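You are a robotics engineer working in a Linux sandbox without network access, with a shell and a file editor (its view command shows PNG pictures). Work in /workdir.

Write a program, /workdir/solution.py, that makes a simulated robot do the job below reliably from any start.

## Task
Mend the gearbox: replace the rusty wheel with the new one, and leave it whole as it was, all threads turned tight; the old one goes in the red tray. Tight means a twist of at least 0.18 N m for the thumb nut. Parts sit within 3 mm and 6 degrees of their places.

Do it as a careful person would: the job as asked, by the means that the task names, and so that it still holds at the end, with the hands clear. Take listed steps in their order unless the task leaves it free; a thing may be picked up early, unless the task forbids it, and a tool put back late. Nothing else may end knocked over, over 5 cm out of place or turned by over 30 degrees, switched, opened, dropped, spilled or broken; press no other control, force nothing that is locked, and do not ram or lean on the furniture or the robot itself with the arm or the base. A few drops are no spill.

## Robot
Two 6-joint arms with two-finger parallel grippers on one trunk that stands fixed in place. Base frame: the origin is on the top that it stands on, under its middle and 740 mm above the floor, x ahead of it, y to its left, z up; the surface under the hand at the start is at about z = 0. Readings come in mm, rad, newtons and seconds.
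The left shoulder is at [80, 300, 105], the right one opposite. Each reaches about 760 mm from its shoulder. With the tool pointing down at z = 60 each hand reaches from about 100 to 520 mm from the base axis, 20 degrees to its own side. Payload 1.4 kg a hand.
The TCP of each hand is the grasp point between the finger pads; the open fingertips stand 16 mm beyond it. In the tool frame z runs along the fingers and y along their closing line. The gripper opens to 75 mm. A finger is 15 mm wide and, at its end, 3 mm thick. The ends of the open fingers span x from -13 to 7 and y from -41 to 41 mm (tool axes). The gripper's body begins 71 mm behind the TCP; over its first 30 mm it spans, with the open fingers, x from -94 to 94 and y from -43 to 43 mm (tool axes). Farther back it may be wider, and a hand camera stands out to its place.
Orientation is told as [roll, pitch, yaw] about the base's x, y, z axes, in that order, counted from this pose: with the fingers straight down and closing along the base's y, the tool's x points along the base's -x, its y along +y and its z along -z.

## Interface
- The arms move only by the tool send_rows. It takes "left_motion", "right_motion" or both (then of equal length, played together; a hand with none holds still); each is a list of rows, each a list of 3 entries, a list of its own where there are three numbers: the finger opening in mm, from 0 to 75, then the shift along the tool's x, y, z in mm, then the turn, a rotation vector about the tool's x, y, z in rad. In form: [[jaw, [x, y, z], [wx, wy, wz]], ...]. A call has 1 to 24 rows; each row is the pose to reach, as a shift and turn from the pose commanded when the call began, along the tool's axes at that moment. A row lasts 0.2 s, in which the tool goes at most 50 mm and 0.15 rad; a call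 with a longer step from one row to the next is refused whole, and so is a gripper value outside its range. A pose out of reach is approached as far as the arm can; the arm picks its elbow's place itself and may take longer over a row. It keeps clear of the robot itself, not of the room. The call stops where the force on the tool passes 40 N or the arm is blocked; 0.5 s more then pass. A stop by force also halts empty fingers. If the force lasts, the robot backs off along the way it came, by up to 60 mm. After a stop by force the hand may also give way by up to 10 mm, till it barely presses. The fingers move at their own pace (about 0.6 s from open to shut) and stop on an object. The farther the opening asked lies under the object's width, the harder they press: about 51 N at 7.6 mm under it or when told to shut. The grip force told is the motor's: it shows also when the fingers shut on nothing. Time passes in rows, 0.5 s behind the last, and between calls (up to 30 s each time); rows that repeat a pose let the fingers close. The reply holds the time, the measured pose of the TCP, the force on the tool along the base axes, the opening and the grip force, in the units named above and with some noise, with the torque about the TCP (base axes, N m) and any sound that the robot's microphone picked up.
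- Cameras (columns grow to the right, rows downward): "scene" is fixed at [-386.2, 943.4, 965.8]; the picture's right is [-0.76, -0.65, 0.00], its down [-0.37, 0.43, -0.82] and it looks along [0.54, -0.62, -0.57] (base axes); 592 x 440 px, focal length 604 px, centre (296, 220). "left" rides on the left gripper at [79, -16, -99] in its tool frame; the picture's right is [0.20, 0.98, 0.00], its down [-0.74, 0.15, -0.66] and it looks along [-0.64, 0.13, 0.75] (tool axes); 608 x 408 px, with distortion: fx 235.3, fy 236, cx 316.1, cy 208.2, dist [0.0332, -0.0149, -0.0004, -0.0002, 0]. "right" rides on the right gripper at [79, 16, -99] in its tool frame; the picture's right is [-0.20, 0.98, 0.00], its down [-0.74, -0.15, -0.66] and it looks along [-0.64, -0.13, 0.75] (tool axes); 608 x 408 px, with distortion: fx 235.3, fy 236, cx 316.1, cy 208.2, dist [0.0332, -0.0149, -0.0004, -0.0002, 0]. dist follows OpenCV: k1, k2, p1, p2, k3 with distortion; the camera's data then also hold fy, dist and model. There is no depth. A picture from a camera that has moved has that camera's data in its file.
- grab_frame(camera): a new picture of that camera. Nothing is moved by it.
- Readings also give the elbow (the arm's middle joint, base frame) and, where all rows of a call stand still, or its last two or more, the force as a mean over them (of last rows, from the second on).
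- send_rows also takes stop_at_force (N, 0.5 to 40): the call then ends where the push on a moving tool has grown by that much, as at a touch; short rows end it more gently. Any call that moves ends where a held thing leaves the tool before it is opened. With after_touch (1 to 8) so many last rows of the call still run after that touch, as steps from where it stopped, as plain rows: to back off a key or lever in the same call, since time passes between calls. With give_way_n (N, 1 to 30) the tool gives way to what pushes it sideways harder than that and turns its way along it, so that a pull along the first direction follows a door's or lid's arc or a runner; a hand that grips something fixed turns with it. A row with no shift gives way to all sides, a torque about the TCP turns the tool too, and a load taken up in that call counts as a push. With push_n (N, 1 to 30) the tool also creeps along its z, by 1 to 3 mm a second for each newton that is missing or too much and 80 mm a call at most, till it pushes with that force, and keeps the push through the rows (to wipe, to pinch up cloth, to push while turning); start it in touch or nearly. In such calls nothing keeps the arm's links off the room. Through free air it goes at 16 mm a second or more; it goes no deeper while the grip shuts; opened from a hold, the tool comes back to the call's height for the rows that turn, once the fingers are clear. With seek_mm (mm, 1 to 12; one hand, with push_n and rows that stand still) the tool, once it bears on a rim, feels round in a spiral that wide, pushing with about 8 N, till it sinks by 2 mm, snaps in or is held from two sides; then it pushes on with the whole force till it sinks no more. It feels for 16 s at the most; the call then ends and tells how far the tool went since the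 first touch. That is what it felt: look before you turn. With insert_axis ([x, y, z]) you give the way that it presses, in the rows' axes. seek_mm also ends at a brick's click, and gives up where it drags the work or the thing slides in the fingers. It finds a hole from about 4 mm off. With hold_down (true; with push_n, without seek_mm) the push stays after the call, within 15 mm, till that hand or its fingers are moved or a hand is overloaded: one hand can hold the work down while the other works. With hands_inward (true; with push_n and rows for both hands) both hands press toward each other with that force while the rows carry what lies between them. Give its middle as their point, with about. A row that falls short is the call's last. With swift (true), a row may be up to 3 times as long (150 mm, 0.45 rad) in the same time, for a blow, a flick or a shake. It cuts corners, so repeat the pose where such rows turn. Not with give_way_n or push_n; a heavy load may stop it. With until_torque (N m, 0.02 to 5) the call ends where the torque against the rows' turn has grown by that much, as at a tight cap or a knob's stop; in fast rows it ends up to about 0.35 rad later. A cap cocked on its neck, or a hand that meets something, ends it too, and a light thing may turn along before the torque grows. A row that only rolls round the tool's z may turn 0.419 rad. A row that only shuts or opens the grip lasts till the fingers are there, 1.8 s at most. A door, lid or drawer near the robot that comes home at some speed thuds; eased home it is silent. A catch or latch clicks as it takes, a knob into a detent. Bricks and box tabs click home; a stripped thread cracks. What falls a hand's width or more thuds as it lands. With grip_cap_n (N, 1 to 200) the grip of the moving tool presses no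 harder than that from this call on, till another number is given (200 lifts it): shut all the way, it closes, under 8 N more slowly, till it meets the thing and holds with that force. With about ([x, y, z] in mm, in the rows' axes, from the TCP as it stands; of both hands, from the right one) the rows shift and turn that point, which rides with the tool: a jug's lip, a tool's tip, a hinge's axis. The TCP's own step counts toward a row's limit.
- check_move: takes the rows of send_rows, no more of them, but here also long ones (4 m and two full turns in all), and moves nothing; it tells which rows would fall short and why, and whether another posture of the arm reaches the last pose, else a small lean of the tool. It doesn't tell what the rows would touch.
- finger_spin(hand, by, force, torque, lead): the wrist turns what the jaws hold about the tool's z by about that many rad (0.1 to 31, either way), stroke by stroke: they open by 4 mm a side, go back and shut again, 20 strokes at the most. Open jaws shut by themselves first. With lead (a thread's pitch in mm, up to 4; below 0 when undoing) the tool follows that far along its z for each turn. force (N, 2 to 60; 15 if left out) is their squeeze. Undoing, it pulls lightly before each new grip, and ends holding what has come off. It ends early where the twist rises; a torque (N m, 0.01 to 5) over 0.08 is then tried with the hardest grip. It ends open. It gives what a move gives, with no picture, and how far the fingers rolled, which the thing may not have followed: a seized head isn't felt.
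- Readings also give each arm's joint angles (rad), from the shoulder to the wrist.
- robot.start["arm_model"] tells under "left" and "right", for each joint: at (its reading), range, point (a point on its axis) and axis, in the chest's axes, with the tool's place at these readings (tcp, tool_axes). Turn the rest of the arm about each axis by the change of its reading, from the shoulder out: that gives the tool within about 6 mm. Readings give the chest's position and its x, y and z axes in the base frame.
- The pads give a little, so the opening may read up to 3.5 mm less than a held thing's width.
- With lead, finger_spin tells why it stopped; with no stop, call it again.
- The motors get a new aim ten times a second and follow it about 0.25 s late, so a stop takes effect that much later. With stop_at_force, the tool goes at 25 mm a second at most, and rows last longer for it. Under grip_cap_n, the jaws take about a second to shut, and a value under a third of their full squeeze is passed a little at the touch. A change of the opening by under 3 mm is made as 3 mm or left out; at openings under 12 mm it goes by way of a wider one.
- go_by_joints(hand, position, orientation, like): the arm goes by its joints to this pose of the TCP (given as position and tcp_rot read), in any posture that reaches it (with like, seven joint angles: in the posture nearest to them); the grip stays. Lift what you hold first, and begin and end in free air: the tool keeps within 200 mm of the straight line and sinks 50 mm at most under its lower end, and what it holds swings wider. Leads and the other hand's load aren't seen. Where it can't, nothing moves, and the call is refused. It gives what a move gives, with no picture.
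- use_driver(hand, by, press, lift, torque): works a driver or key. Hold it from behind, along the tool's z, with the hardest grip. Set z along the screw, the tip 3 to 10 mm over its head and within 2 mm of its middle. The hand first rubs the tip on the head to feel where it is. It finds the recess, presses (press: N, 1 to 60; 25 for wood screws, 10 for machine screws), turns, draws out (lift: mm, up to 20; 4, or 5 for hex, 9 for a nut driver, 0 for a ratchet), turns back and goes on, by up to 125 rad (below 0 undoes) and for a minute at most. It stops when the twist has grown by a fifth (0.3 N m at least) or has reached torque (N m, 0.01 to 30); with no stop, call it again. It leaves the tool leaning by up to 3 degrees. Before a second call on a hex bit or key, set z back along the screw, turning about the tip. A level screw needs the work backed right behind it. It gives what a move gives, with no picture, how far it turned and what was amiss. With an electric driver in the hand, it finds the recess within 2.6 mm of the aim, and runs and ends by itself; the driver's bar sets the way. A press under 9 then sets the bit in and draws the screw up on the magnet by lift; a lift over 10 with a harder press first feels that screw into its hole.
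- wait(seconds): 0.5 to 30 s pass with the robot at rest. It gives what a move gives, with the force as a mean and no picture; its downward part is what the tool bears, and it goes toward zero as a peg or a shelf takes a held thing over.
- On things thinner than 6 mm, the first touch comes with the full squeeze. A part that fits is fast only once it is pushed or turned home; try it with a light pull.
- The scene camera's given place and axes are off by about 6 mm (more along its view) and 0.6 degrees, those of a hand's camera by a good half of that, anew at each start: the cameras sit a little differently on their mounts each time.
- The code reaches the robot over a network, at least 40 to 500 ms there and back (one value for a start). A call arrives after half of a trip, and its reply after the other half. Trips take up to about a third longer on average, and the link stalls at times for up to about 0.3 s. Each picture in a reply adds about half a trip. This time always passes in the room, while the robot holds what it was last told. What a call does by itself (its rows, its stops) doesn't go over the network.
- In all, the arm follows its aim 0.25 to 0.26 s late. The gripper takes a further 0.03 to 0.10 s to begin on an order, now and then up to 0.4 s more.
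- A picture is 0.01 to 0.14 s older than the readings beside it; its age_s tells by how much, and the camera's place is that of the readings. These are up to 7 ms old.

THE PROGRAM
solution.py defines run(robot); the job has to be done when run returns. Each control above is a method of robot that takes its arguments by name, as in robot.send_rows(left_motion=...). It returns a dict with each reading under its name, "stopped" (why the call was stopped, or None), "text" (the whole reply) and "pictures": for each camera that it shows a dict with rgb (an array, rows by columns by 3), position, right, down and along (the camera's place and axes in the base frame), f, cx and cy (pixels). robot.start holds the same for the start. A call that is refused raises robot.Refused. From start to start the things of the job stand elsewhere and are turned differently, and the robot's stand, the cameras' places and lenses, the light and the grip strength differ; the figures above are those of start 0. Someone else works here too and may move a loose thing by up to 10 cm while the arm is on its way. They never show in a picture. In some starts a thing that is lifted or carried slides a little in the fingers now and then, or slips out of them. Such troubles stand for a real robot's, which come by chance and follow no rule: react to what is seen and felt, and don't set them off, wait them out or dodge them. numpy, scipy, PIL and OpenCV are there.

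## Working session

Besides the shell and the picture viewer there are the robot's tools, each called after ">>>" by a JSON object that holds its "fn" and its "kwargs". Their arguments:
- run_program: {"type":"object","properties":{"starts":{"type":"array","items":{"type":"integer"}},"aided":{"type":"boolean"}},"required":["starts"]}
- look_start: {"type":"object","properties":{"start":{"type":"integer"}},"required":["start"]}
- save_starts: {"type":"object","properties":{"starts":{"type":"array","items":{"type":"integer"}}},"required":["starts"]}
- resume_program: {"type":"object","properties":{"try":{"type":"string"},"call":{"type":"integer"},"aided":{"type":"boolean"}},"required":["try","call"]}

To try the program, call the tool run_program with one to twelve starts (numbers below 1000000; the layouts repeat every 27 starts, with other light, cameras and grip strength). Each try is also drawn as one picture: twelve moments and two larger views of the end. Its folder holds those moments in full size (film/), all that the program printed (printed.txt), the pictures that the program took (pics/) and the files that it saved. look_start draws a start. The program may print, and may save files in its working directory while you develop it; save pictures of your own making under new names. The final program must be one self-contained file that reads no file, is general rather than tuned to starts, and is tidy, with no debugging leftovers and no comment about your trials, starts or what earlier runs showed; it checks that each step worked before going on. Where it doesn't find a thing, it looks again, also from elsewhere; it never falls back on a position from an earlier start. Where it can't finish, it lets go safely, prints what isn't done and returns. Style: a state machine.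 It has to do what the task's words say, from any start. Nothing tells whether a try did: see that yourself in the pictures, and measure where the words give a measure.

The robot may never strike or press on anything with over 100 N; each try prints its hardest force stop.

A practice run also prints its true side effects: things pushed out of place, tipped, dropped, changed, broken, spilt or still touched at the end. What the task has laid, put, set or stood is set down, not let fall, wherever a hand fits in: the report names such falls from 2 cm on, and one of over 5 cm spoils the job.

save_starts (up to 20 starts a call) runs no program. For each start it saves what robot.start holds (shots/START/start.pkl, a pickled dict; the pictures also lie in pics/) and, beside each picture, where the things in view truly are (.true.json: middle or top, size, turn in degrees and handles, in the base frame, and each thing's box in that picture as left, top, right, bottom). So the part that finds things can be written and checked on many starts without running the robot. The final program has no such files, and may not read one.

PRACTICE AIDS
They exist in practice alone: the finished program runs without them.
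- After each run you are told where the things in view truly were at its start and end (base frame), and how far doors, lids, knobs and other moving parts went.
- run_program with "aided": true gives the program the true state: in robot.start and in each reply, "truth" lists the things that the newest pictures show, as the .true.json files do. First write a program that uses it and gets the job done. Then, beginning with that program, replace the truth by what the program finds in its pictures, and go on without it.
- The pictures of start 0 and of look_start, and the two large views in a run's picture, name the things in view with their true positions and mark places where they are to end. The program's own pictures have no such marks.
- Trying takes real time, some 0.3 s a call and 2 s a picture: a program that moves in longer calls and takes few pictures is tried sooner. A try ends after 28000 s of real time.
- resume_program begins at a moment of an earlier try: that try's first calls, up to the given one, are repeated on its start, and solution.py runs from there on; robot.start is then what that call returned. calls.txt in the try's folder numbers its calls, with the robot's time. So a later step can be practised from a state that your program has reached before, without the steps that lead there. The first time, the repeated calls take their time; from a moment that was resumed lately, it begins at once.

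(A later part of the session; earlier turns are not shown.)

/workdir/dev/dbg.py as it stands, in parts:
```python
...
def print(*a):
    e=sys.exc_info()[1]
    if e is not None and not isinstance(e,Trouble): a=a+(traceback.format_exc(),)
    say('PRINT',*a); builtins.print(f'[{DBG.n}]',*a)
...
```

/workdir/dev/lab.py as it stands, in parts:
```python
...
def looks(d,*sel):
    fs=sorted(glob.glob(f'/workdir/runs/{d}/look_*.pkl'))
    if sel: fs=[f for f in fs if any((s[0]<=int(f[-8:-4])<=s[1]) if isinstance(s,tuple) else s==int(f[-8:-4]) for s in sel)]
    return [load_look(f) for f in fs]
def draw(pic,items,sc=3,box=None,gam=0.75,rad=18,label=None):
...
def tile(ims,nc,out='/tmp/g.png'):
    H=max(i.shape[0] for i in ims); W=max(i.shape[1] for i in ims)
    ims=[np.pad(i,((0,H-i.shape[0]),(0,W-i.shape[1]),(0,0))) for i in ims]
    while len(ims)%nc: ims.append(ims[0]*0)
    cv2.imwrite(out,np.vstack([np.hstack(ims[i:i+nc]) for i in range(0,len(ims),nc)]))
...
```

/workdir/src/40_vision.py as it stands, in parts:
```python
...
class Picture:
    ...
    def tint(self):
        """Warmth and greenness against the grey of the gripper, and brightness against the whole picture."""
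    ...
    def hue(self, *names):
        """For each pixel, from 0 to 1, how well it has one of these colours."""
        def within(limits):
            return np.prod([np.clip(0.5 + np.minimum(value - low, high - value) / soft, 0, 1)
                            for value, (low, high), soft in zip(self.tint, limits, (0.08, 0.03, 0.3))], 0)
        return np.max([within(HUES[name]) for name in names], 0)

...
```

```bash
cd /workdir; cat dev/dbg.py; cat runs/033_start121/log.txt | cut -c1-200 | head -120; df -h /workdir | tail -1
```

```text
# ======== development hooks (not part of the final program)
import pickle, os, re, time, functools, traceback, sys
np.set_printoptions(precision=2,suppress=True,linewidth=220)
def brief(r):
    t=' | '.join(l for l in r['text'].split('\n') if not any(l.startswith(k) for k in('left_','right_','chest','time','left joints allow','right joints allow','taken')))
    return t[:400]
class DBG: fresh=False; n=0; link=None; job=None; depth=0; log=[]; save=True
import builtins
def say(*a): builtins.print(f'[{DBG.n} {DBG.link.last["time"] if DBG.link else 0:.0f}s]'+' '*DBG.depth,*a,file=open('log.txt','a'))
def print(*a):
    e=sys.exc_info()[1]
    if e is not None and not isinstance(e,Trouble): a=a+(traceback.format_exc(),)
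    say('PRINT',*a); builtins.print(f'[{DBG.n}]',*a)
_call=Link.call
def call(self,name,**a):
    r=_call(self,name,**a); DBG.n+=1; DBG.link=self
    b=brief(r)
    if b: say(f'!! {name}: {b}')
    return r
Link.call=call
_play=Hand.play
def play(self,aims,jaw=None,**k):
    a0=self.aim
    try: return _play(self,aims,jaw,**k)
    finally:
        pickle.dump(dict(n=DBG.n,side=self.side,a0=a0,aim=self.aim,known=not self.stopped,rows=len(aims),read=self.read_pose(),q=self.read_joints(),F=self.reading('force'),M=self.reading('moment'),jaw=self.opening,load=self.load and self.load.name,pose=self.pose(),t=self.link.last['time'],where=[f.name for f in traceback.extract_stack()[-6:-1]]),open('plays.pkl','ab'))
Hand.play=play
def snapshot():
    j=DBG.job
    return dict(box=j.box,parts=[dict(name=p.name,mounted=p.mounted,lying=p.lying,lost=p.lost,hand=p.hand and p.hand.side,held=p.held) for p in j.parts],bare=np.packbits(j.table.bare),state=j.state,spread=j.spread)
_look=Hand.look
def look(self):
    p=_look(self); L=self.link.last; p.n=DBG.n
    if DBG.save: pickle.dump(dict(data={k:v for k,v in L['pictures'][self.side].items()},side=self.side,tool=self.pose(),C=self.camera,opening=self.opening,q=self.read_joints(),truth=L.get('truth'),time=L['time'],extra=snapshot(),where=[f.name for f in traceback.extract_stack()[:-1] if f.name not in('w','look')][-5:]),open(f'look_{DBG.n:04d}.pkl','wb'))
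    return p
Hand.look=look
def hs(h):
    T=h.pose(); return f'{h.side[0]} p={T[:3,3].round(1)} hd={heading_of(T):.2f} tilt={tilt_of(T):.2f} lead={(h.aim[:3,3]-h.read_pose()[:3,3]).round(1)} F={h.reading("force")} Mz={h.reading("moment")[2]} jaw={h.opening}'
def nm(x):
    if isinstance(x,Part): return x.name
    if isinstance(x,Hand): return x.side
    if isinstance(x,np.ndarray) and x.shape==(4,4): return f'<{x[0,3]:.1f},{x[1,3]:.1f},{x[2,3]:.1f} y{np.degrees(yaw_of(x if x[2,2]>0 else x[:3,:3]@DOWN)):.1f} t{np.degrees(tilt_of(x)):.1f}{"" if x[2,2]>0 else "v"}>'
    if isinstance(x,(float,np.floating)): return f'{x:.2f}'
    if isinstance(x,tuple): return '('+', '.join(map(nm,x))+')'
    if isinstance(x,(bool,np.bool_,int,Enum)) or x is None: return str(x)
    if isinstance(x,np.ndarray) and x.size<7: return str(x)
    return '.'
def trace(cls,name,before=True,after=None):
    f=getattr(cls,name)
    def w(self,*a,**k):
        if isinstance(self,Cell): DBG.job=self
        if before: say(f'> {name}',*map(nm,a))
        DBG.depth+=before
        try: r=f(self,*a,**k)
        finally: DBG.depth-=before
        if after: say(f'< {name}',*([] if before else map(nm,a)),'=',nm(r),after(self,*a))
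        return r
    setattr(cls,name,w)
no=lambda *a:''
for n in 'survey crank_off nuts_off cover_off old_wheel_out new_wheel_in cover_on nuts_on crank_on inspect withdraw retrieve pick park insert unscrew screw_down'.split(): trace(Job,n)
trace(Job,'travel',False,lambda s,h,*a:hs(h))
trace(Job,'tug',False,lambda s,h,*a:hs(h))
trace(Job,'berth',False,no)
for n in 'choose_grip rescue_grip parking_spot fit_mounted sits brass_turn'.split(): trace(Job,n,False,no)
trace(Job,'find_box',False,no)
trace(Job,'fit_held',False,no)
trace(Job,'watch_load',False,lambda s,p,*a:f'grip at {apply(p.held,p.pinches[0])} axis {p.held[:2,2]} yaw {np.degrees(yaw_of(DOWN@p.held[:3,:3])):.1f}')
trace(Job,'spot',False,lambda s,p,*a:nm(p.lying))
trace(Job,'follow',False,lambda s,p,*a:nm(p.lying))
trace(Job,'is_settled',False,lambda s,p,*a:nm(s.pose_of(p))+f' askew {p.askew(s.pose_of(p)):.2f}')
trace(Rummage,'best',False,no)
for n in 'close_in squeeze tighten regrip'.split(): trace(Job,n,False,lambda s,h,*a:hs(h))
for n in 'draw_up line_up sink snap_home'.split(): trace(Job,n,False,lambda s,p,*a:hs(p.hand)+f' under={s.pose_of(p)[2,3]:.1f}')
trace(Job,'set_down',False,no)
trace(Hand,'wiggle',False,lambda h,*a:hs(h))
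trace(Hand,'twirl',False,lambda h,*a:hs(h))
trace(Hand,'find_camera',False,no)
PLAIN=(np.ndarray,float,int,bool,str,type(None),np.floating,np.bool_)
def plain(o): return {k:v for k,v in o.__dict__.items() if isinstance(v,PLAIN)}
def save_state(j,step):
    pickle.dump(dict(step=step,n=DBG.n,start=DBG.start,job=plain(j),table=plain(j.table),hands=[plain(h) for h in j.hands],parts=[({k:getattr(p,k) for k in KEEP if hasattr(p,k)},p.hand and p.hand.side) for p in j.parts],used=j.used_spots,tight=[n in j.tight for n in j.nuts]),open(f'state_{DBG.n:04d}.pkl','wb'))
KEEP='mounted lying lost held fallen'.split()
def hook(name):
    f=getattr(Job,name)
    def w(self):
        save_state(self,name.upper()); return f(self)
    setattr(Job,name,w)
for st in list(Step)[:-1]: hook(st.name.lower())
RESUME=None
def run(robot):
    if RESUME:
        S=pickle.load(open(RESUME,'rb')); now=dict(robot.start)
        class Shim:
            start={**S['start'],**now}; Refused=robot.Refused
            def __getattr__(self,k): return getattr(robot,k)
        Shim.start['arm_model']=S['start']['arm_model']
        j=Job(Shim()); DBG.n=S['n']; DBG.start=S['start']; j.__dict__.update(S['job']); j.table.__dict__.update(S['table'])
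        for h,d in zip(j.hands,S['hands']): h.__dict__.update(d)
        for p,(d,side) in zip(j.parts,S['parts']):
            p.__dict__.update(d); p.hand=next((h for h in j.hands if h.side==side),None)
            if p.hand: p.hand.load=p
        j.used_spots=S['used']; j.tight={n for n,t in zip(j.nuts,S['tight']) if t}; step=Step[S['step']]
    else:
        DBG.start={k:v for k,v in robot.start.items() if k!='pictures'}; j=Job(robot); step=Step.SURVEY
    DBG.job=j; DBG.link=j.link
    try: j.work(step)
    except Exception: print(traceback.format_exc())
    print('END',j.link.last['time'])
[0 0s] > survey
[1 0s]  < find_camera = True 
[3 5s]  < travel right <179.2,-133.1,155.0 y54.4 t0.0v> 75.00 = None r p=[ 180.5 -133.6  154.6] hd=0.94 tilt=0.01 lead=[-1.3  0.6  0.4] F=[1.1, 0.7, 0.7] Mz=-0.05 jaw=75.0
[4 5s]  < find_box . = (<262.2,-132.5,2.1 y-104.8 t3.9>, 0.60) 
[5 9s]  < travel right <222.9,-175.3,150.0 y36.3 t8.6v> 75.00 = None r p=[ 223.5 -176.5  150.2] hd=0.64 tilt=0.15 lead=[-0.6  1.1 -0.1] F=[0.9, 1.4, 1.5] Mz=-0.02 jaw=75.0
[6 9s]  < find_box . = (<260.3,-155.3,-1.0 y-105.3 t0.0>, 0.62) 
[7 11s]  < travel right <210.0,-160.2,155.0 y43.0 t0.0v> 75.00 = None r p=[ 209.6 -161.8  153.6] hd=0.75 tilt=0.00 lead=[0.4 1.5 1.4] F=[0.0, -2.0, -1.4] Mz=0.03 jaw=75.0
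[8 11s]  < spot red tray . = 0.00 None
[8 11s]  < spot new wheel . = 0.80 <424.4,30.8,0.7 y1.1 t0.5>
[9 15s]  < travel right <314.8,-248.2,155.0 y11.5 t0.0v> 75.00 = None r p=[ 314.6 -248.2  155. ] hd=0.21 tilt=0.01 lead=[ 0.2 -0.1 -0.1] F=[-2.3, 0.1, -0.7] Mz=-0.02 jaw=75.0
[10 15s]  < spot red tray . = 0.96 <387.4,-448.7,1.1 y105.6 t0.7>
[11 19s]  < travel right <252.6,-370.2,155.0 y-20.1 t0.0v> 75.00 = None r p=[ 252.7 -369.8  154.4] hd=-0.34 tilt=0.00 lead=[-0.2 -0.4  0.6] F=[1.8, 1.1, -0.4] Mz=0.01 jaw=75.0
[13 19s]  < find_camera = True 
[15 25s]  < travel left <218.5,-77.4,150.0 y-66.5 t20.1v> 75.00 = None l p=[217.8 -74.9 149.6] hd=-1.16 tilt=0.35 lead=[ 0.9 -2.5  0.5] F=[-1.2, 2.1, -1.8] Mz=-0.01 jaw=75.0
[16 25s]  < find_box . = (<277.7,-123.1,-9.1 y-101.8 t4.3>, 0.52) 
[17 29s]  < travel left <222.9,-83.4,150.0 y-66.3 t20.1v> 75.00 = None l p=[222.3 -83.4 151.9] hd=-1.16 tilt=0.36 lead=[ 0.6  0.  -2. ] F=[-0.9, 2.0, -1.1] Mz=0.01 jaw=75.0
[18 29s]  < find_box . = (<265.1,-161.1,-0.3 y-105.9 t0.2>, 0.50) 
[19 33s]  < travel left <210.0,160.4,155.0 y-43.0 t0.0v> 75.00 = None l p=[211.  158.3 155.5] hd=-0.75 tilt=0.05 lead=[-1.2  2.  -0.5] F=[1.7, -1.8, 1.3] Mz=0.01 jaw=75.0
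[21 36s]  < travel left <314.8,248.4,155.0 y-11.5 t0.0v> 75.00 = None l p=[313.5 247.  154.1] hd=-0.19 tilt=0.05 lead=[1.2 1.5 0.8] F=[-1.5, -0.4, -1.1] Mz=0.05 jaw=75.0
[23 39s]  < travel left <252.6,370.4,155.0 y20.1 t0.0v> 75.00 = None l p=[253.6 369.7 155.6] hd=0.36 tilt=0.05 lead=[-1.   0.5 -0.7] F=[-0.9, -1.3, -1.5] Mz=0.05 jaw=75.0
[25 41s]  < travel right <298.0,-398.7,150.0 y-24.2 t20.1v> 75.00 = None r p=[ 297.8 -398.2  149.4] hd=-0.42 tilt=0.35 lead=[ 0.2 -0.4  0.7] F=[0.7, -1.6, 1.6] Mz=0.05 jaw=75.0
[26 41s]  < spot red tray . = 0.98 <385.5,-451.9,0.6 y105.4 t1.4>
[27 44s]  < travel right <335.2,-370.6,150.0 y-53.7 t20.1v> 75.00 = None r p=[ 334.5 -370.   148.3] hd=-0.94 tilt=0.35 lead=[ 0.5 -0.5  1.6] F=[-1.3, -1.8, -1.7] Mz=0.05 jaw=75.0
[28 44s]  < spot red tray . = 0.95 <386.3,-449.5,0.8 y105.7 t1.2>
[29 49s]  < travel left <333.8,88.2,150.0 y-36.5 t20.1v> 75.00 = None l p=[332.5  89.5 149.5] hd=-0.64 tilt=0.35 lead=[ 1.4 -1.   0.4] F=[-0.1, -0.5, 0.5] Mz=-0.01 jaw=75.0
[30 49s]  < spot new wheel . = 0.88 <437.1,16.3,-1.4 y-1.3 t0.0>
[31 52s]  < travel left <329.8,24.2,150.0 y-8.3 t20.1v> 75.00 = None l p=[329.8  24.  149.8] hd=-0.15 tilt=0.35 lead=[-0.   0.3  0.2] F=[-1.7, 1.4, -1.0] Mz=-0.01 jaw=75.0
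[32 52s]  < spot new wheel . = 0.88 <437.1,14.6,0.2 y-1.9 t0.1>
[32 52s] > crank_off
[32 52s]  < parking_spot cover right <-21.3,-25.9,23.5 y120.0 t0.0v> right = (1.35, <210.0,-405.0,0.0 y135.0 t0.0>) 
[32 52s]  < parking_spot cover left <-21.3,-25.9,23.5 y150.0 t0.0v> left = (0.99, <285.0,240.0,0.0 y-135.0 t0.0>) 
[32 52s]  < berth cover = (., .) 
[32 52s]  < parking_spot crank right <0.0,0.0,20.5 y104.3 t0.0v> right = (1.82, <165.0,-60.0,2.4 y30.0 t10.7>) 
[32 52s]  < berth crank = (., .) 
[32 52s]  > pick crank .
[32 52s]   < choose_grip crank . (0.00, 0.19, -0.19, 0.38, 0.55) = (right, <0.0,0.0,20.5 y90.0 t0.0v>) 
[34 61s]   < travel right <257.8,-183.0,114.5 y-16.3 t0.0v> 40 = None r p=[ 257.5 -185.4  113.9] hd=-0.29 tilt=0.01 lead=[0.2 2.5 0.5] F=[-1.8, -0.5, -1.2] Mz=-0.03 jaw=40.0
[35 61s]   < find_box . = (<254.9,-156.5,-0.9 y-104.0 t0.4>, 0.62) 
[37 64s]   < find_box . = (<263.6,-161.8,0.1 y-106.6 t0.3>, 0.61) 
[40 66s]   < find_box . = (<262.5,-161.6,-0.3 y-106.6 t0.1>, 0.60) 
[40 66s]   < close_in right crank <0.0,0.0,20.5 y90.0 t0.0v> = True r p=[ 256.6 -182.7   69.2] hd=-0.29 tilt=0.00 lead=[-0.4  1.  -1.6] F=[-1.5, -1.6, -0.4] Mz=0.03 jaw=40.0
[41 68s]   < squeeze right crank = None r p=[ 256.6 -182.6   69.5] hd=-0.29 tilt=0.01 lead=[-0.4  1.  -1.8] F=[0.0, 0.3, 1.1] Mz=-0.04 jaw=25.0
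[42 68s]   < fit_held crank . <0.0,-0.0,20.5 y90.1 t0.0v> = (<0.5,-0.2,19.7 y89.2 t0.1v>, 0.56) 
[43 70s]   !! send_rows: heard: pop
[44 71s]   < draw_up crank 69.50 = True r p=[ 254.8 -182.9   90.8] hd=-0.28 tilt=0.01 lead=[1.4 1.2 3.7] F=[-0.4, -0.7, -1.8] Mz=0.02 jaw=25.0 under=71.1
[44 71s]  > park crank
[44 71s]   < parking_spot crank right <-0.2,0.5,19.7 y89.2 t0.1v> right = (1.86, <150.0,-90.0,2.4 y15.0 t10.7>) 
[45 76s]   < travel right <148.7,-86.1,73.7 y104.2 t10.6v> = None r p=[148.5 -86.5  73.8] hd=1.81 tilt=0.18 lead=[ 0.2  0.3 -0.2] F=[0.2, -0.7, -0.2] Mz=-0.02 jaw=25.0
[46 76s]   < fit_held crank . <0.5,-0.2,19.7 y89.2 t0.1v> = (<0.2,-0.3,19.8 y90.3 t0.1v>, 0.49) 
[46 76s]   < watch_load crank . = None grip at [ 0.22 -0.33  7.31] axis [-0.  0.] yaw -90.3
[46 76s]   < parking_spot crank right <-0.3,0.2,19.8 y90.3 t0.1v> right = (5.98, <285.0,75.0,2.4 y30.0 t10.7>) 
[47 81s]   < travel right <282.8,78.2,73.8 y120.3 t10.7v> = None r p=[281.6  78.8  73.7] hd=2.09 tilt=0.17 lead=[ 1.2 -0.5  0.2] F=[-1.6, -3.7, -0.8] Mz=-0.04 jaw=25.0
[48 81s]   < fit_held crank . <0.2,-0.3,19.8 y90.3 t0.1v> = (<0.0,-0.4,20.1 y90.0 t0.1v>, 0.51) 
[48 81s]   < watch_load crank . = None grip at [-0.   -0.34  7.62] axis [-0.  0.] yaw -90.0
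[48 81s]   < parking_spot crank right <-0.3,-0.0,20.1 y90.0 t0.1v> right = (inf, None) 
[49 85s]   < travel right <202.8,-152.8,155.0 y45.8 t0.0v> None = None r p=[ 204.4 -152.2  153.5] hd=0.81 tilt=0.01 lead=[-1.6 -0.7  1.5] F=[-0.2, 1.7, 0.1] Mz=0.03 jaw=25.0
[50 85s]   < fit_held crank . <0.0,-0.4,20.1 y90.0 t0.1v> = (<-0.0,-0.5,20.3 y89.4 t0.1v>, 0.54) 
[50 85s]   < watch_load crank . = None grip at [-0.05 -0.48  7.81] axis [-0.  0.] yaw -89.4
[50 85s]   < parking_spot crank right <-0.5,-0.1,20.3 y89.4 t0.1v> right = (1.96, <345.0,-315.0,2.4 y-90.0 t10.7>) 
[51 89s]   < travel right <348.7,-314.5,74.4 y-0.6 t10.6v> = None r p=[ 347.8 -314.5   74.7] hd=-0.01 tilt=0.18 lead=[ 1.   0.  -0.3] F=[-1.2, -0.7, -1.1] Mz=0.01 jaw=25.0
[52 89s]   < fit_held crank . <-0.0,-0.5,20.3 y89.4 t0.1v> = (<-0.2,-0.5,20.5 y90.1 t0.2v>, 0.52) 
[52 89s]   < watch_load crank . = None grip at [-0.2  -0.49  7.96] axis [-0.  0.] yaw -90.1
[60 98s]   < spot crank . = 0.77 <345.8,-314.9,1.1 y-89.6 t10.7>
[60 98s]   < set_down crank <345.0,-315.0,2.4 y-90.0 t10.7> = True 
[60 98s] > nuts_off
[60 98s]  > unscrew thumb nut
[60 98s]   < choose_grip thumb nut None (0.00) = (right, <0.0,0.0,19.5 y120.0 t0.0v>) 
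[61 103s]   < travel right <284.0,-90.9,110.7 y13.4 t0.0v> 43 = None r p=[284.2 -91.4 112. ] hd=0.23 tilt=0.01 lead=[-0.1  0.5 -1.4] F=[-2.2, -1.4, -0.7] Mz=0.02 jaw=43.0
[62 103s]   < find_box . = (<262.8,-161.0,0.3 y-106.8 t0.4>, 0.63) 
[64 104s]   < find_box . = (<262.6,-161.6,-0.2 y-106.5 t0.1>, 0.61) 
[74 112s]   < find_box . = (<261.7,-163.0,-0.0 y-106.5 t0.2>, 0.60) 
[74 112s]   < close_in right thumb nut <0.0,0.0,19.5 y120.0 t0.0v> = True r p=[282.9 -91.   65.7] hd=0.24 tilt=0.00 lead=[-0.6  1.   1.2] F=[-1.2, -2.0, -0.4] Mz=-0.03 jaw=43.0
[76 117s]   < twirl [282.86 -91.67  65.7 ] 0.24 -1.35 = True r p=[284.  -92.4  64.8] hd=-1.35 tilt=0.01 lead=[-1.3  0.8  0.9] F=[-0.4, -0.2, 0.8] Mz=0.02 jaw=40.0
[77 118s]   < squeeze right thumb nut = None r p=[282.7 -92.1  64.8] hd=-1.35 tilt=0.00 lead=[0.2 0.4 1. ] F=[-0.5, 0.4, 0.1] Mz=0.03 jaw=28.7
[77 118s]   < regrip right thumb nut 0.24 -1.35 = None r p=[282.7 -92.1  64.8] hd=-1.35 tilt=0.00 lead=[0.2 0.4 1. ] F=[-0.5, 0.4, 0.1] Mz=0.03 jaw=28.7
[79 126s]   < twirl [282.86 -91.67  65.7 ] -1.35 2.85 0.84 = True r p=[282.3 -90.4  67. ] hd=2.85 tilt=0.00 lead=[ 0.5 -1.2 -0.6] F=[0.5, 3.0, 2.5] Mz=-0.07 jaw=28.7
[82 135s]   < twirl [282.86 -91.67  66.54] 2.85 -1.35 = True r p=[283.8 -91.7  65.5] hd=-1.35 tilt=0.00 lead=[-1.   0.1  1.2] F=[0.3, -0.4, 1.8] Mz=0.05 jaw=40.7
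[83 136s]   < squeeze right thumb nut = None r p=[282.8 -92.2  65.6] hd=-1.35 tilt=0.01 lead=[-0.   0.6  1.1] F=[-0.8, 0.1, 0.1] Mz=-0.02 jaw=28.8
[83 136s]   < regrip right thumb nut 2.85 -1.35 = None r p=[282.8 -92.2  65.6] hd=-1.35 tilt=0.01 lead=[-0.   0.6  1.1] F=[-0.8, 0.1, 0.1] Mz=-0.02 jaw=28.8
[85 144s]   < twirl [282.86 -91.67  66.54] -1.35 2.85 0.84 = True r p=[282.1 -90.2  67.8] hd=2.84 tilt=0.01 lead=[ 0.7 -1.5 -0.5] F=[1.6, 2.8, 2.2] Mz=-0.07 jaw=28.7
[88 153s]   < twirl [282.86 -91.67  67.37] 2.85 -1.35 = True r p=[283.8 -91.3  67.2] hd=-1.34 tilt=0.01 lead=[-1.  -0.3  0.4] F=[2.1, 1.0, 0.8] Mz=0.04 jaw=40.7
[89 154s]   < squeeze right thumb nut = None r p=[282.8 -92.   66.7] hd=-1.34 tilt=0.00 lead=[-0.1  0.4  0.8] F=[1.9, 0.9, 0.9] Mz=0.01 jaw=28.7
[89 154s]   < regrip right thumb nut 2.85 -1.35 = None r p=[282.8 -92.   66.7] hd=-1.34 tilt=0.00 lead=[-0.1  0.4  0.8] F=[1.9, 0.9, 0.9] Mz=0.01 jaw=28.7
[91 162s]   < twirl [282.86 -91.67  67.37] -1.35 2.85 0.84 = True r p=[282.6 -90.3  68.7] hd=2.85 tilt=0.01 lead=[ 0.3 -1.2 -0.5] F=[-1.8, 0.7, -0.6] Mz=-0.09 jaw=28.7
[94 171s]   < twirl [282.86 -91.67  68.21] 2.85 -1.35 = True r p=[283.1 -91.9  68.3] hd=-1.34 tilt=0.00 lead=[-0.1  0.3  0.1] F=[1.4, 0.8, -0.1] Mz=0.05 jaw=40.7
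[95 172s]   < squeeze right thumb nut = None r p=[283.  -91.6  68.1] hd=-1.34 tilt=0.00 lead=[-0.1  0.1  0.3] F=[0.9, 0.1, -0.1] Mz=0.07 jaw=28.7
[95 172s]   < regrip right thumb nut 2.85 -1.35 = None r p=[283.  -91.6  68.1] hd=-1.34 tilt=0.00 lead=[-0.1  0.1  0.3] F=[0.9, 0.1, -0.1] Mz=0.07 jaw=28.7
[97 180s]   < twirl [282.86 -91.67  68.21] -1.35 2.85 0.84 = True r p=[282.9 -90.6  69.9] hd=2.84 tilt=0.00 lead=[ 0.1 -1.  -0.8] F=[-0.1, 2.7, 2.6] Mz=-0.1 jaw=28.7
[100 189s]   < twirl [282.86 -91.67  69.04] 2.85 -1.35 = True r p=[284.1 -91.6  68.1] hd=-1.34 tilt=0.01 lead=[-1.4 -0.1  0.9] F=[0.2, 0.3, -0.7] Mz=0.05 jaw=40.7
[101 190s]   < squeeze right thumb nut = None r p=[282.6 -91.9  68.4] hd=-1.35 tilt=0.00 lead=[0.2 0.2 0.5] F=[0.9, 1.0, 0.2] Mz=0.05 jaw=28.7
[101 190s]   < regrip right thumb nut 2.85 -1.35 = None r p=[282.6 -91.9  68.4] hd=-1.35 tilt=0.00 lead=[0.2 0.2 0.5] F=[0.9, 1.0, 0.2] Mz=0.05 jaw=28.7
[103 198s]   < twirl [282.86 -91.67  69.04] -1.35 2.85 0.84 = True r p=[281.8 -89.7  70.3] hd=2.84 tilt=0.00 lead=[ 1.1 -1.9 -0.6] F=[4.2, 3.7, 1.6] Mz=-0.06 jaw=28.7
[106 207s]   < twirl [282.86 -91.67  69.88] 2.85 -1.35 = True r p=[283.6 -92.9  69.7] hd=-1.34 tilt=0.00 lead=[-1.   1.2  0.2] F=[1.2, 1.4, 0.4] Mz=0.07 jaw=40.7
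[107 208s]   < squeeze right thumb nut = None r p=[283.2 -92.8  69.5] hd=-1.34 tilt=0.00 lead=[-0.6  1.2  0.4] F=[0.5, 0.3, -0.3] Mz=0.03 jaw=28.7
[107 208s]   < regrip right thumb nut 2.85 -1.35 = None r p=[283.2 -92.8  69.5] hd=-1.34 tilt=0.00 lead=[-0.6  1.2  0.4] F=[0.5, 0.3, -0.3] Mz=0.03 jaw=28.7
[109 216s]   < twirl [282.86 -91.67  69.88] -1.35 2.85 0.84 = True r p=[281.6 -90.1  71.7] hd=2.85 tilt=0.01 lead=[ 1.2 -1.5 -1.2] F=[2.8, 4.2, 2.2] Mz=0.0 jaw=28.7
[112 226s]   < twirl [282.86 -91.67  70.71] 2.85 -1.35 = True r p=[283.3 -91.4  69.7] hd=-1.34 tilt=0.00 lead=[-0.6 -0.4  0.9] F=[4.1, 2.6, 0.9] Mz=0.06 jaw=40.7
[113 227s]   < squeeze right thumb nut = None r p=[282.9 -92.2  69.7] hd=-1.35 tilt=0.00 lead=[-0.   0.5  0.9] F=[1.6, 0.8, 0.3] Mz=0.01 jaw=28.7
[113 227s]   < regrip right thumb nut 2.85 -1.35 = None r p=[282.9 -92.2  69.7] hd=-1.35 tilt=0.00 lead=[-0.   0.5  0.9] F=[1.6, 0.8, 0.3] Mz=0.01 jaw=28.7
[115 235s]   < twirl [282.86 -91.67  70.71] -1.35 2.85 0.84 = True r p=[281.6 -89.6  72.2] hd=2.85 tilt=0.01 lead=[ 1.3 -2.  -0.7] F=[3.4, 4.1, 2.0] Mz=-0.05 jaw=28.7
[118 244s]   < twirl [282.86 -91.67  71.55] 2.85 -1.35 = True r p=[283.3 -91.2  71.1] hd=-1.34 tilt=0.00 lead=[-0.4 -0.5  0.5] F=[3.7, 2.8, 1.5] Mz=0.04 jaw=40.7
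[119 245s]   < squeeze right thumb nut = None r p=[283.1 -91.9  71. ] hd=-1.35 tilt=0.00 lead=[-0.4  0.4  0.7] F=[-0.1, 0.8, 0.0] Mz=0.02 jaw=28.7
[119 245s]   < regrip right thumb nut 2.85 -1.35 = None r p=[283.1 -91.9  71. ] hd=-1.35 tilt=0.00 lead=[-0.4  0.4  0.7] F=[-0.1, 0.8, 0.0] Mz=0.02 jaw=28.7
[121 253s]   < twirl [282.86 -91.67  71.55] -1.35 2.85 0.84 = True r p=[282.4 -90.   72.8] hd=2.85 tilt=0.00 lead=[ 0.5 -1.6 -0.5] F=[0.9, 2.5, 2.5] Mz=-0.08 jaw=28.7
[124 262s]   < twirl [282.86 -91.67  72.38] 2.85 -1.35 = True r p=[283.8 -91.8  72. ] hd=-1.35 tilt=0.00 lead=[-1.   0.1  0.5] F=[4.1, 2.1, 2.5] Mz=0.1 jaw=40.7
[125 264s]   < squeeze right thumb nut = None r p=[282.7 -92.5  71.5] hd=-1.34 tilt=0.00 lead=[0.  0.8 0.8] F=[0.1, -1.6, -0.3] Mz=0.02 jaw=28.7
[125 264s]   < regrip right thumb nut 2.85 -1.35 = None r p=[282.7 -92.5  71.5] hd=-1.34 tilt=0.00 lead=[0.  0.8 0.8] F=[0.1, -1.6, -0.3] Mz=0.02 jaw=28.7
[127 271s]   < twirl [282.86 -91.67  72.38] -1.35 2.85 0.84 = True r p=[282.3 -90.   73.8] hd=2.84 tilt=0.00 lead=[ 0.5 -1.6 -0.6] F=[2.5, 4.0, -0.1] Mz=-0.08 jaw=28.7
[128 273s]   < tug right = 4.79 r p=[281.7 -90.9  78.6] hd=2.85 tilt=0.01 lead=[ 1.2 -0.7  3.7] F=[0.2, -0.4, -1.3] Mz=-0.03 jaw=28.7
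[129 274s]   < draw_up thumb nut 64 = True r p=[281.9 -90.3  86.9] hd=2.85 tilt=0.01 lead=[ 0.9 -1.2  2.9] F=[-0.5, 0.3, -1.6] Mz=0.01 jaw=28.7 under=66.8
[129 274s]  > park thumb nut
[129 274s]   < parking_spot thumb nut right <-0.0,-1.3,20.1 y-90.4 t0.3v> right = (4.44, <150.0,-90.0,0.0 y75.0 t0.0>) 
[131 283s]   < travel right <151.2,-90.3,72.1 y-15.4 t0.3v> = None r p=[152.2 -89.6  71.7] hd=-0.27 tilt=0.01 lead=[-0.9 -0.8  0.4] F=[2.1, 1.2, 0.8] Mz=0.03 jaw=28.7
[132 283s]   < fit_held thumb nut . <1.4,-0.0,20.1 y-90.4 t0.3v> = (<2.4,-0.4,18.3 y-90.6 t3.0v>, 0.60) 
[132 283s]   < watch_load thumb nut . = None grip at [ 1.85 -0.43  6.84] axis [-0.05  0.  ] yaw 90.6
[139 291s]   < spot thumb nut . = 0.89 <150.9,-90.4,2.3 y76.4 t0.2>
[139 291s]   < set_down thumb nut <150.0,-90.0,0.0 y75.0 t0.0> = True 
[139 291s]  > unscrew thumb nut
[139 291s]   < choose_grip thumb nut None (0.00) = (right, <0.0,0.0,19.5 y105.0 t0.0v>) 
[140 294s]   < travel right <241.0,-233.6,110.7 y-1.4 t0.0v> 43 = None r p=[ 240.6 -232.7  110.4] hd=-0.02 tilt=0.00 lead=[ 0.5 -0.9  0.3] F=[-1.8, 1.1, -1.6] Mz=-0.01 jaw=42.7
/dev/vda        252G   12G   70G  15% /
```

```bash
cd /workdir; cat dev/core.py; cat > /tmp/a.py <<'E'
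exec(open('/workdir/dev/lab.py').read())
d=sys.argv[1]; ims=[]
for p in looks(d,*map(int,sys.argv[2:])):
    a=draw(p,[],1)[:300]
    wood=cv2.medianBlur(p.hue("wood").astype(np.float32),5); glare=(p.hue("grey")>0.3)&(p.tint[2]>0.2)&(wood<0.5)
    m=np.zeros_like(a); m[...,1]=(wood[:300]>0.5)*160; m[...,2]=glare[:300]*255
    ims+=[a,m]
tile(ims,2)
E
OMP_NUM_THREADS=1 python3 /tmp/a.py 033_start121 8 20 22 46 48
```

```text
import glob,pickle,sys,os
src=''.join(open(f).read() for f in sorted(glob.glob('/workdir/src/[1-9]*.py')))
exec(compile(src,'core','exec'))
np.set_printoptions(precision=2,suppress=True,linewidth=200)
```

View /tmp/g.png

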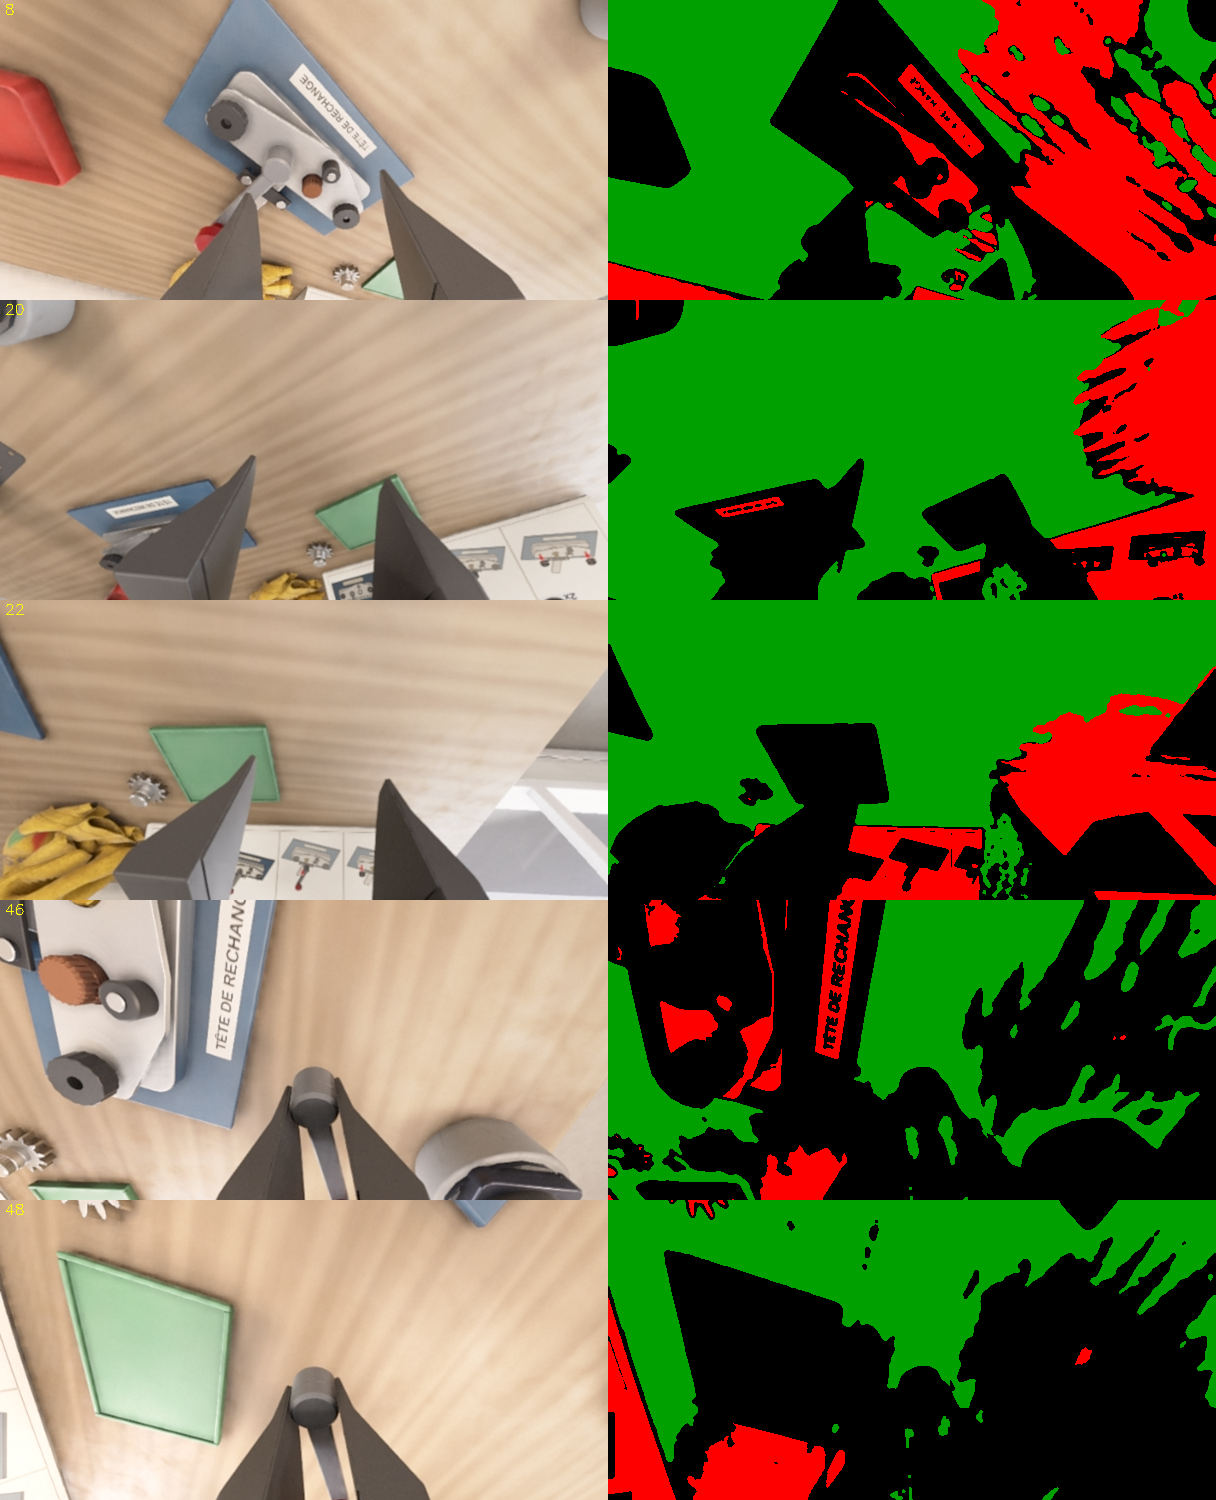

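```bash
cd /workdir; cat > /tmp/a.py <<'E'
exec(open('/workdir/dev/lab.py').read())
for p in looks('033_start121',8,20,46,48):
    w,l,b=p.tint
    print(p.n,'gripper rgb',np.median(p.image[330:,200:420].reshape(-1,3),0))
    for (u,v) in ((100,40),(150,220),(330,30),(400,130),(500,100),(560,150),(480,200),(250,130),(170,280),(150,140),(120,130)):
        print('   ',u,v,p.image[v,u].round(),f'{w[v,u]:.2f} {l[v,u]:.3f} {b[v,u]:.2f}')
E
OMP_NUM_THREADS=1 python3 /tmp/a.py; ls -d runs/*/ | wc -l; for d in runs/*/; do n=$(ls $d | grep -c look_); [ $n -gt 50 ] && echo -n "$(basename $d):$n "; done
```

```text
8 gripper rgb [82.74 71.   62.61]
    100 40 [147. 112.  82.] 0.30 0.033 -0.23
    150 220 [188. 145. 105.] 0.31 0.040 0.01
    330 30 [213. 178. 140.] 0.16 0.046 0.21
    400 130 [199. 163. 131.] 0.15 0.022 0.13
    500 100 [202. 169. 137.] 0.13 0.035 0.16
    560 150 [209. 177. 141.] 0.13 0.050 0.20
    480 200 [211. 180. 147.] 0.10 0.038 0.22
    250 130 [142. 130. 124.] -0.11 0.002 -0.06
    170 280 [169. 126.  76.] 0.51 0.116 -0.15
    150 140 [172. 131.  95.] 0.32 0.037 -0.08
    120 130 [166. 126.  93.] 0.31 0.029 -0.11
20 gripper rgb [57.17 51.82 49.2 ]
    100 40 [141. 113.  88.] 0.32 0.029 -0.20
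    150 220 [76. 75. 75.] -0.13 0.009 -0.59
    330 30 [170. 139. 110.] 0.29 0.033 -0.00
    400 130 [194. 165. 134.] 0.23 0.036 0.15
    500 100 [193. 170. 153.] 0.09 0.008 0.20
    560 150 [214. 201. 192.] -0.02 0.010 0.37
    480 200 [164. 137. 112.] 0.23 0.029 -0.01
    250 130 [152. 121.  93.] 0.34 0.036 -0.14
    170 280 [100.  92.  87.] -0.00 0.003 -0.39
    150 140 [161. 130.  99.] 0.33 0.041 -0.08
    120 130 [178. 145. 113.] 0.31 0.040 0.03
46 gripper rgb [61.77 52.38 46.06]
    100 40 [208. 192. 180.] -0.11 0.011 0.16
    150 220 [214. 179. 146.] 0.12 0.027 0.08
    330 30 [196. 155. 120.] 0.23 0.029 -0.07
    400 130 [216. 182. 146.] 0.13 0.040 0.09
    500 100 [221. 192. 157.] 0.08 0.045 0.13
    560 150 [210. 177. 141.] 0.14 0.044 0.05
    480 200 [209. 175. 140.] 0.14 0.037 0.05
    250 130 [82. 86. 98.] -0.39 -0.011 -0.54
    170 280 [237. 213. 190.] -0.04 0.021 0.25
    150 140 [229. 216. 208.] -0.16 0.009 0.27
    120 130 [209. 194. 183.] -0.12 0.009 0.17
48 gripper rgb [69.09 58.31 50.14]
    100 40 [192. 152. 116.] 0.20 0.028 -0.14
    150 220 [201. 227. 196.] -0.25 0.147 0.16
    330 30 [216. 176. 140.] 0.15 0.025 -0.00
    400 130 [224. 188. 151.] 0.10 0.031 0.06
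    500 100 [225. 189. 151.] 0.11 0.036 0.06
    560 150 [221. 185. 147.] 0.11 0.038 0.04
    480 200 [238. 209. 174.] 0.03 0.036 0.16
    250 130 [177. 143. 116.] 0.13 0.014 -0.19
    170 280 [252. 229. 211.] -0.11 0.006 0.27
    150 140 [163. 205. 160.] -0.26 0.245 0.00
    120 130 [163. 204. 158.] -0.25 0.245 -0.00
125
011_start0:68 014_start0:137 016_start3:93 018_start27:85 018_start28:88 018_start31:57 018_start32:119 018_start38:57 018_start40:85 018_start46:94 018_start48:59 020_start58:243 020_start59:243 020_start63:269 020_start65:258 020_start67:156 020_start68:83 020_start72:255 020_start73:72 020_start75:232 020_start77:248 020_start81:241 020_start82:243 023_start67:102 023_start68:161 023_start73:101 023_start75:107 023_start83:121 023_start84:103 023_start87:104 023_start88:107 023_start89:99 023_start91:104 025_start0:114 025_start1:164 025_start13:150 025_start3:80 026_start11:76 026_start15:134 026_start2:133 026_start4:164 026_start59:153 026_start9:58 028_start109:96 029_start109:126 029_start13:128 029_start4:139 030_start109:125 030_start5:135 030_start6:142 030_start7:124 033_start118:97 033_start119:134 033_start121:95 033_start122:100 
```

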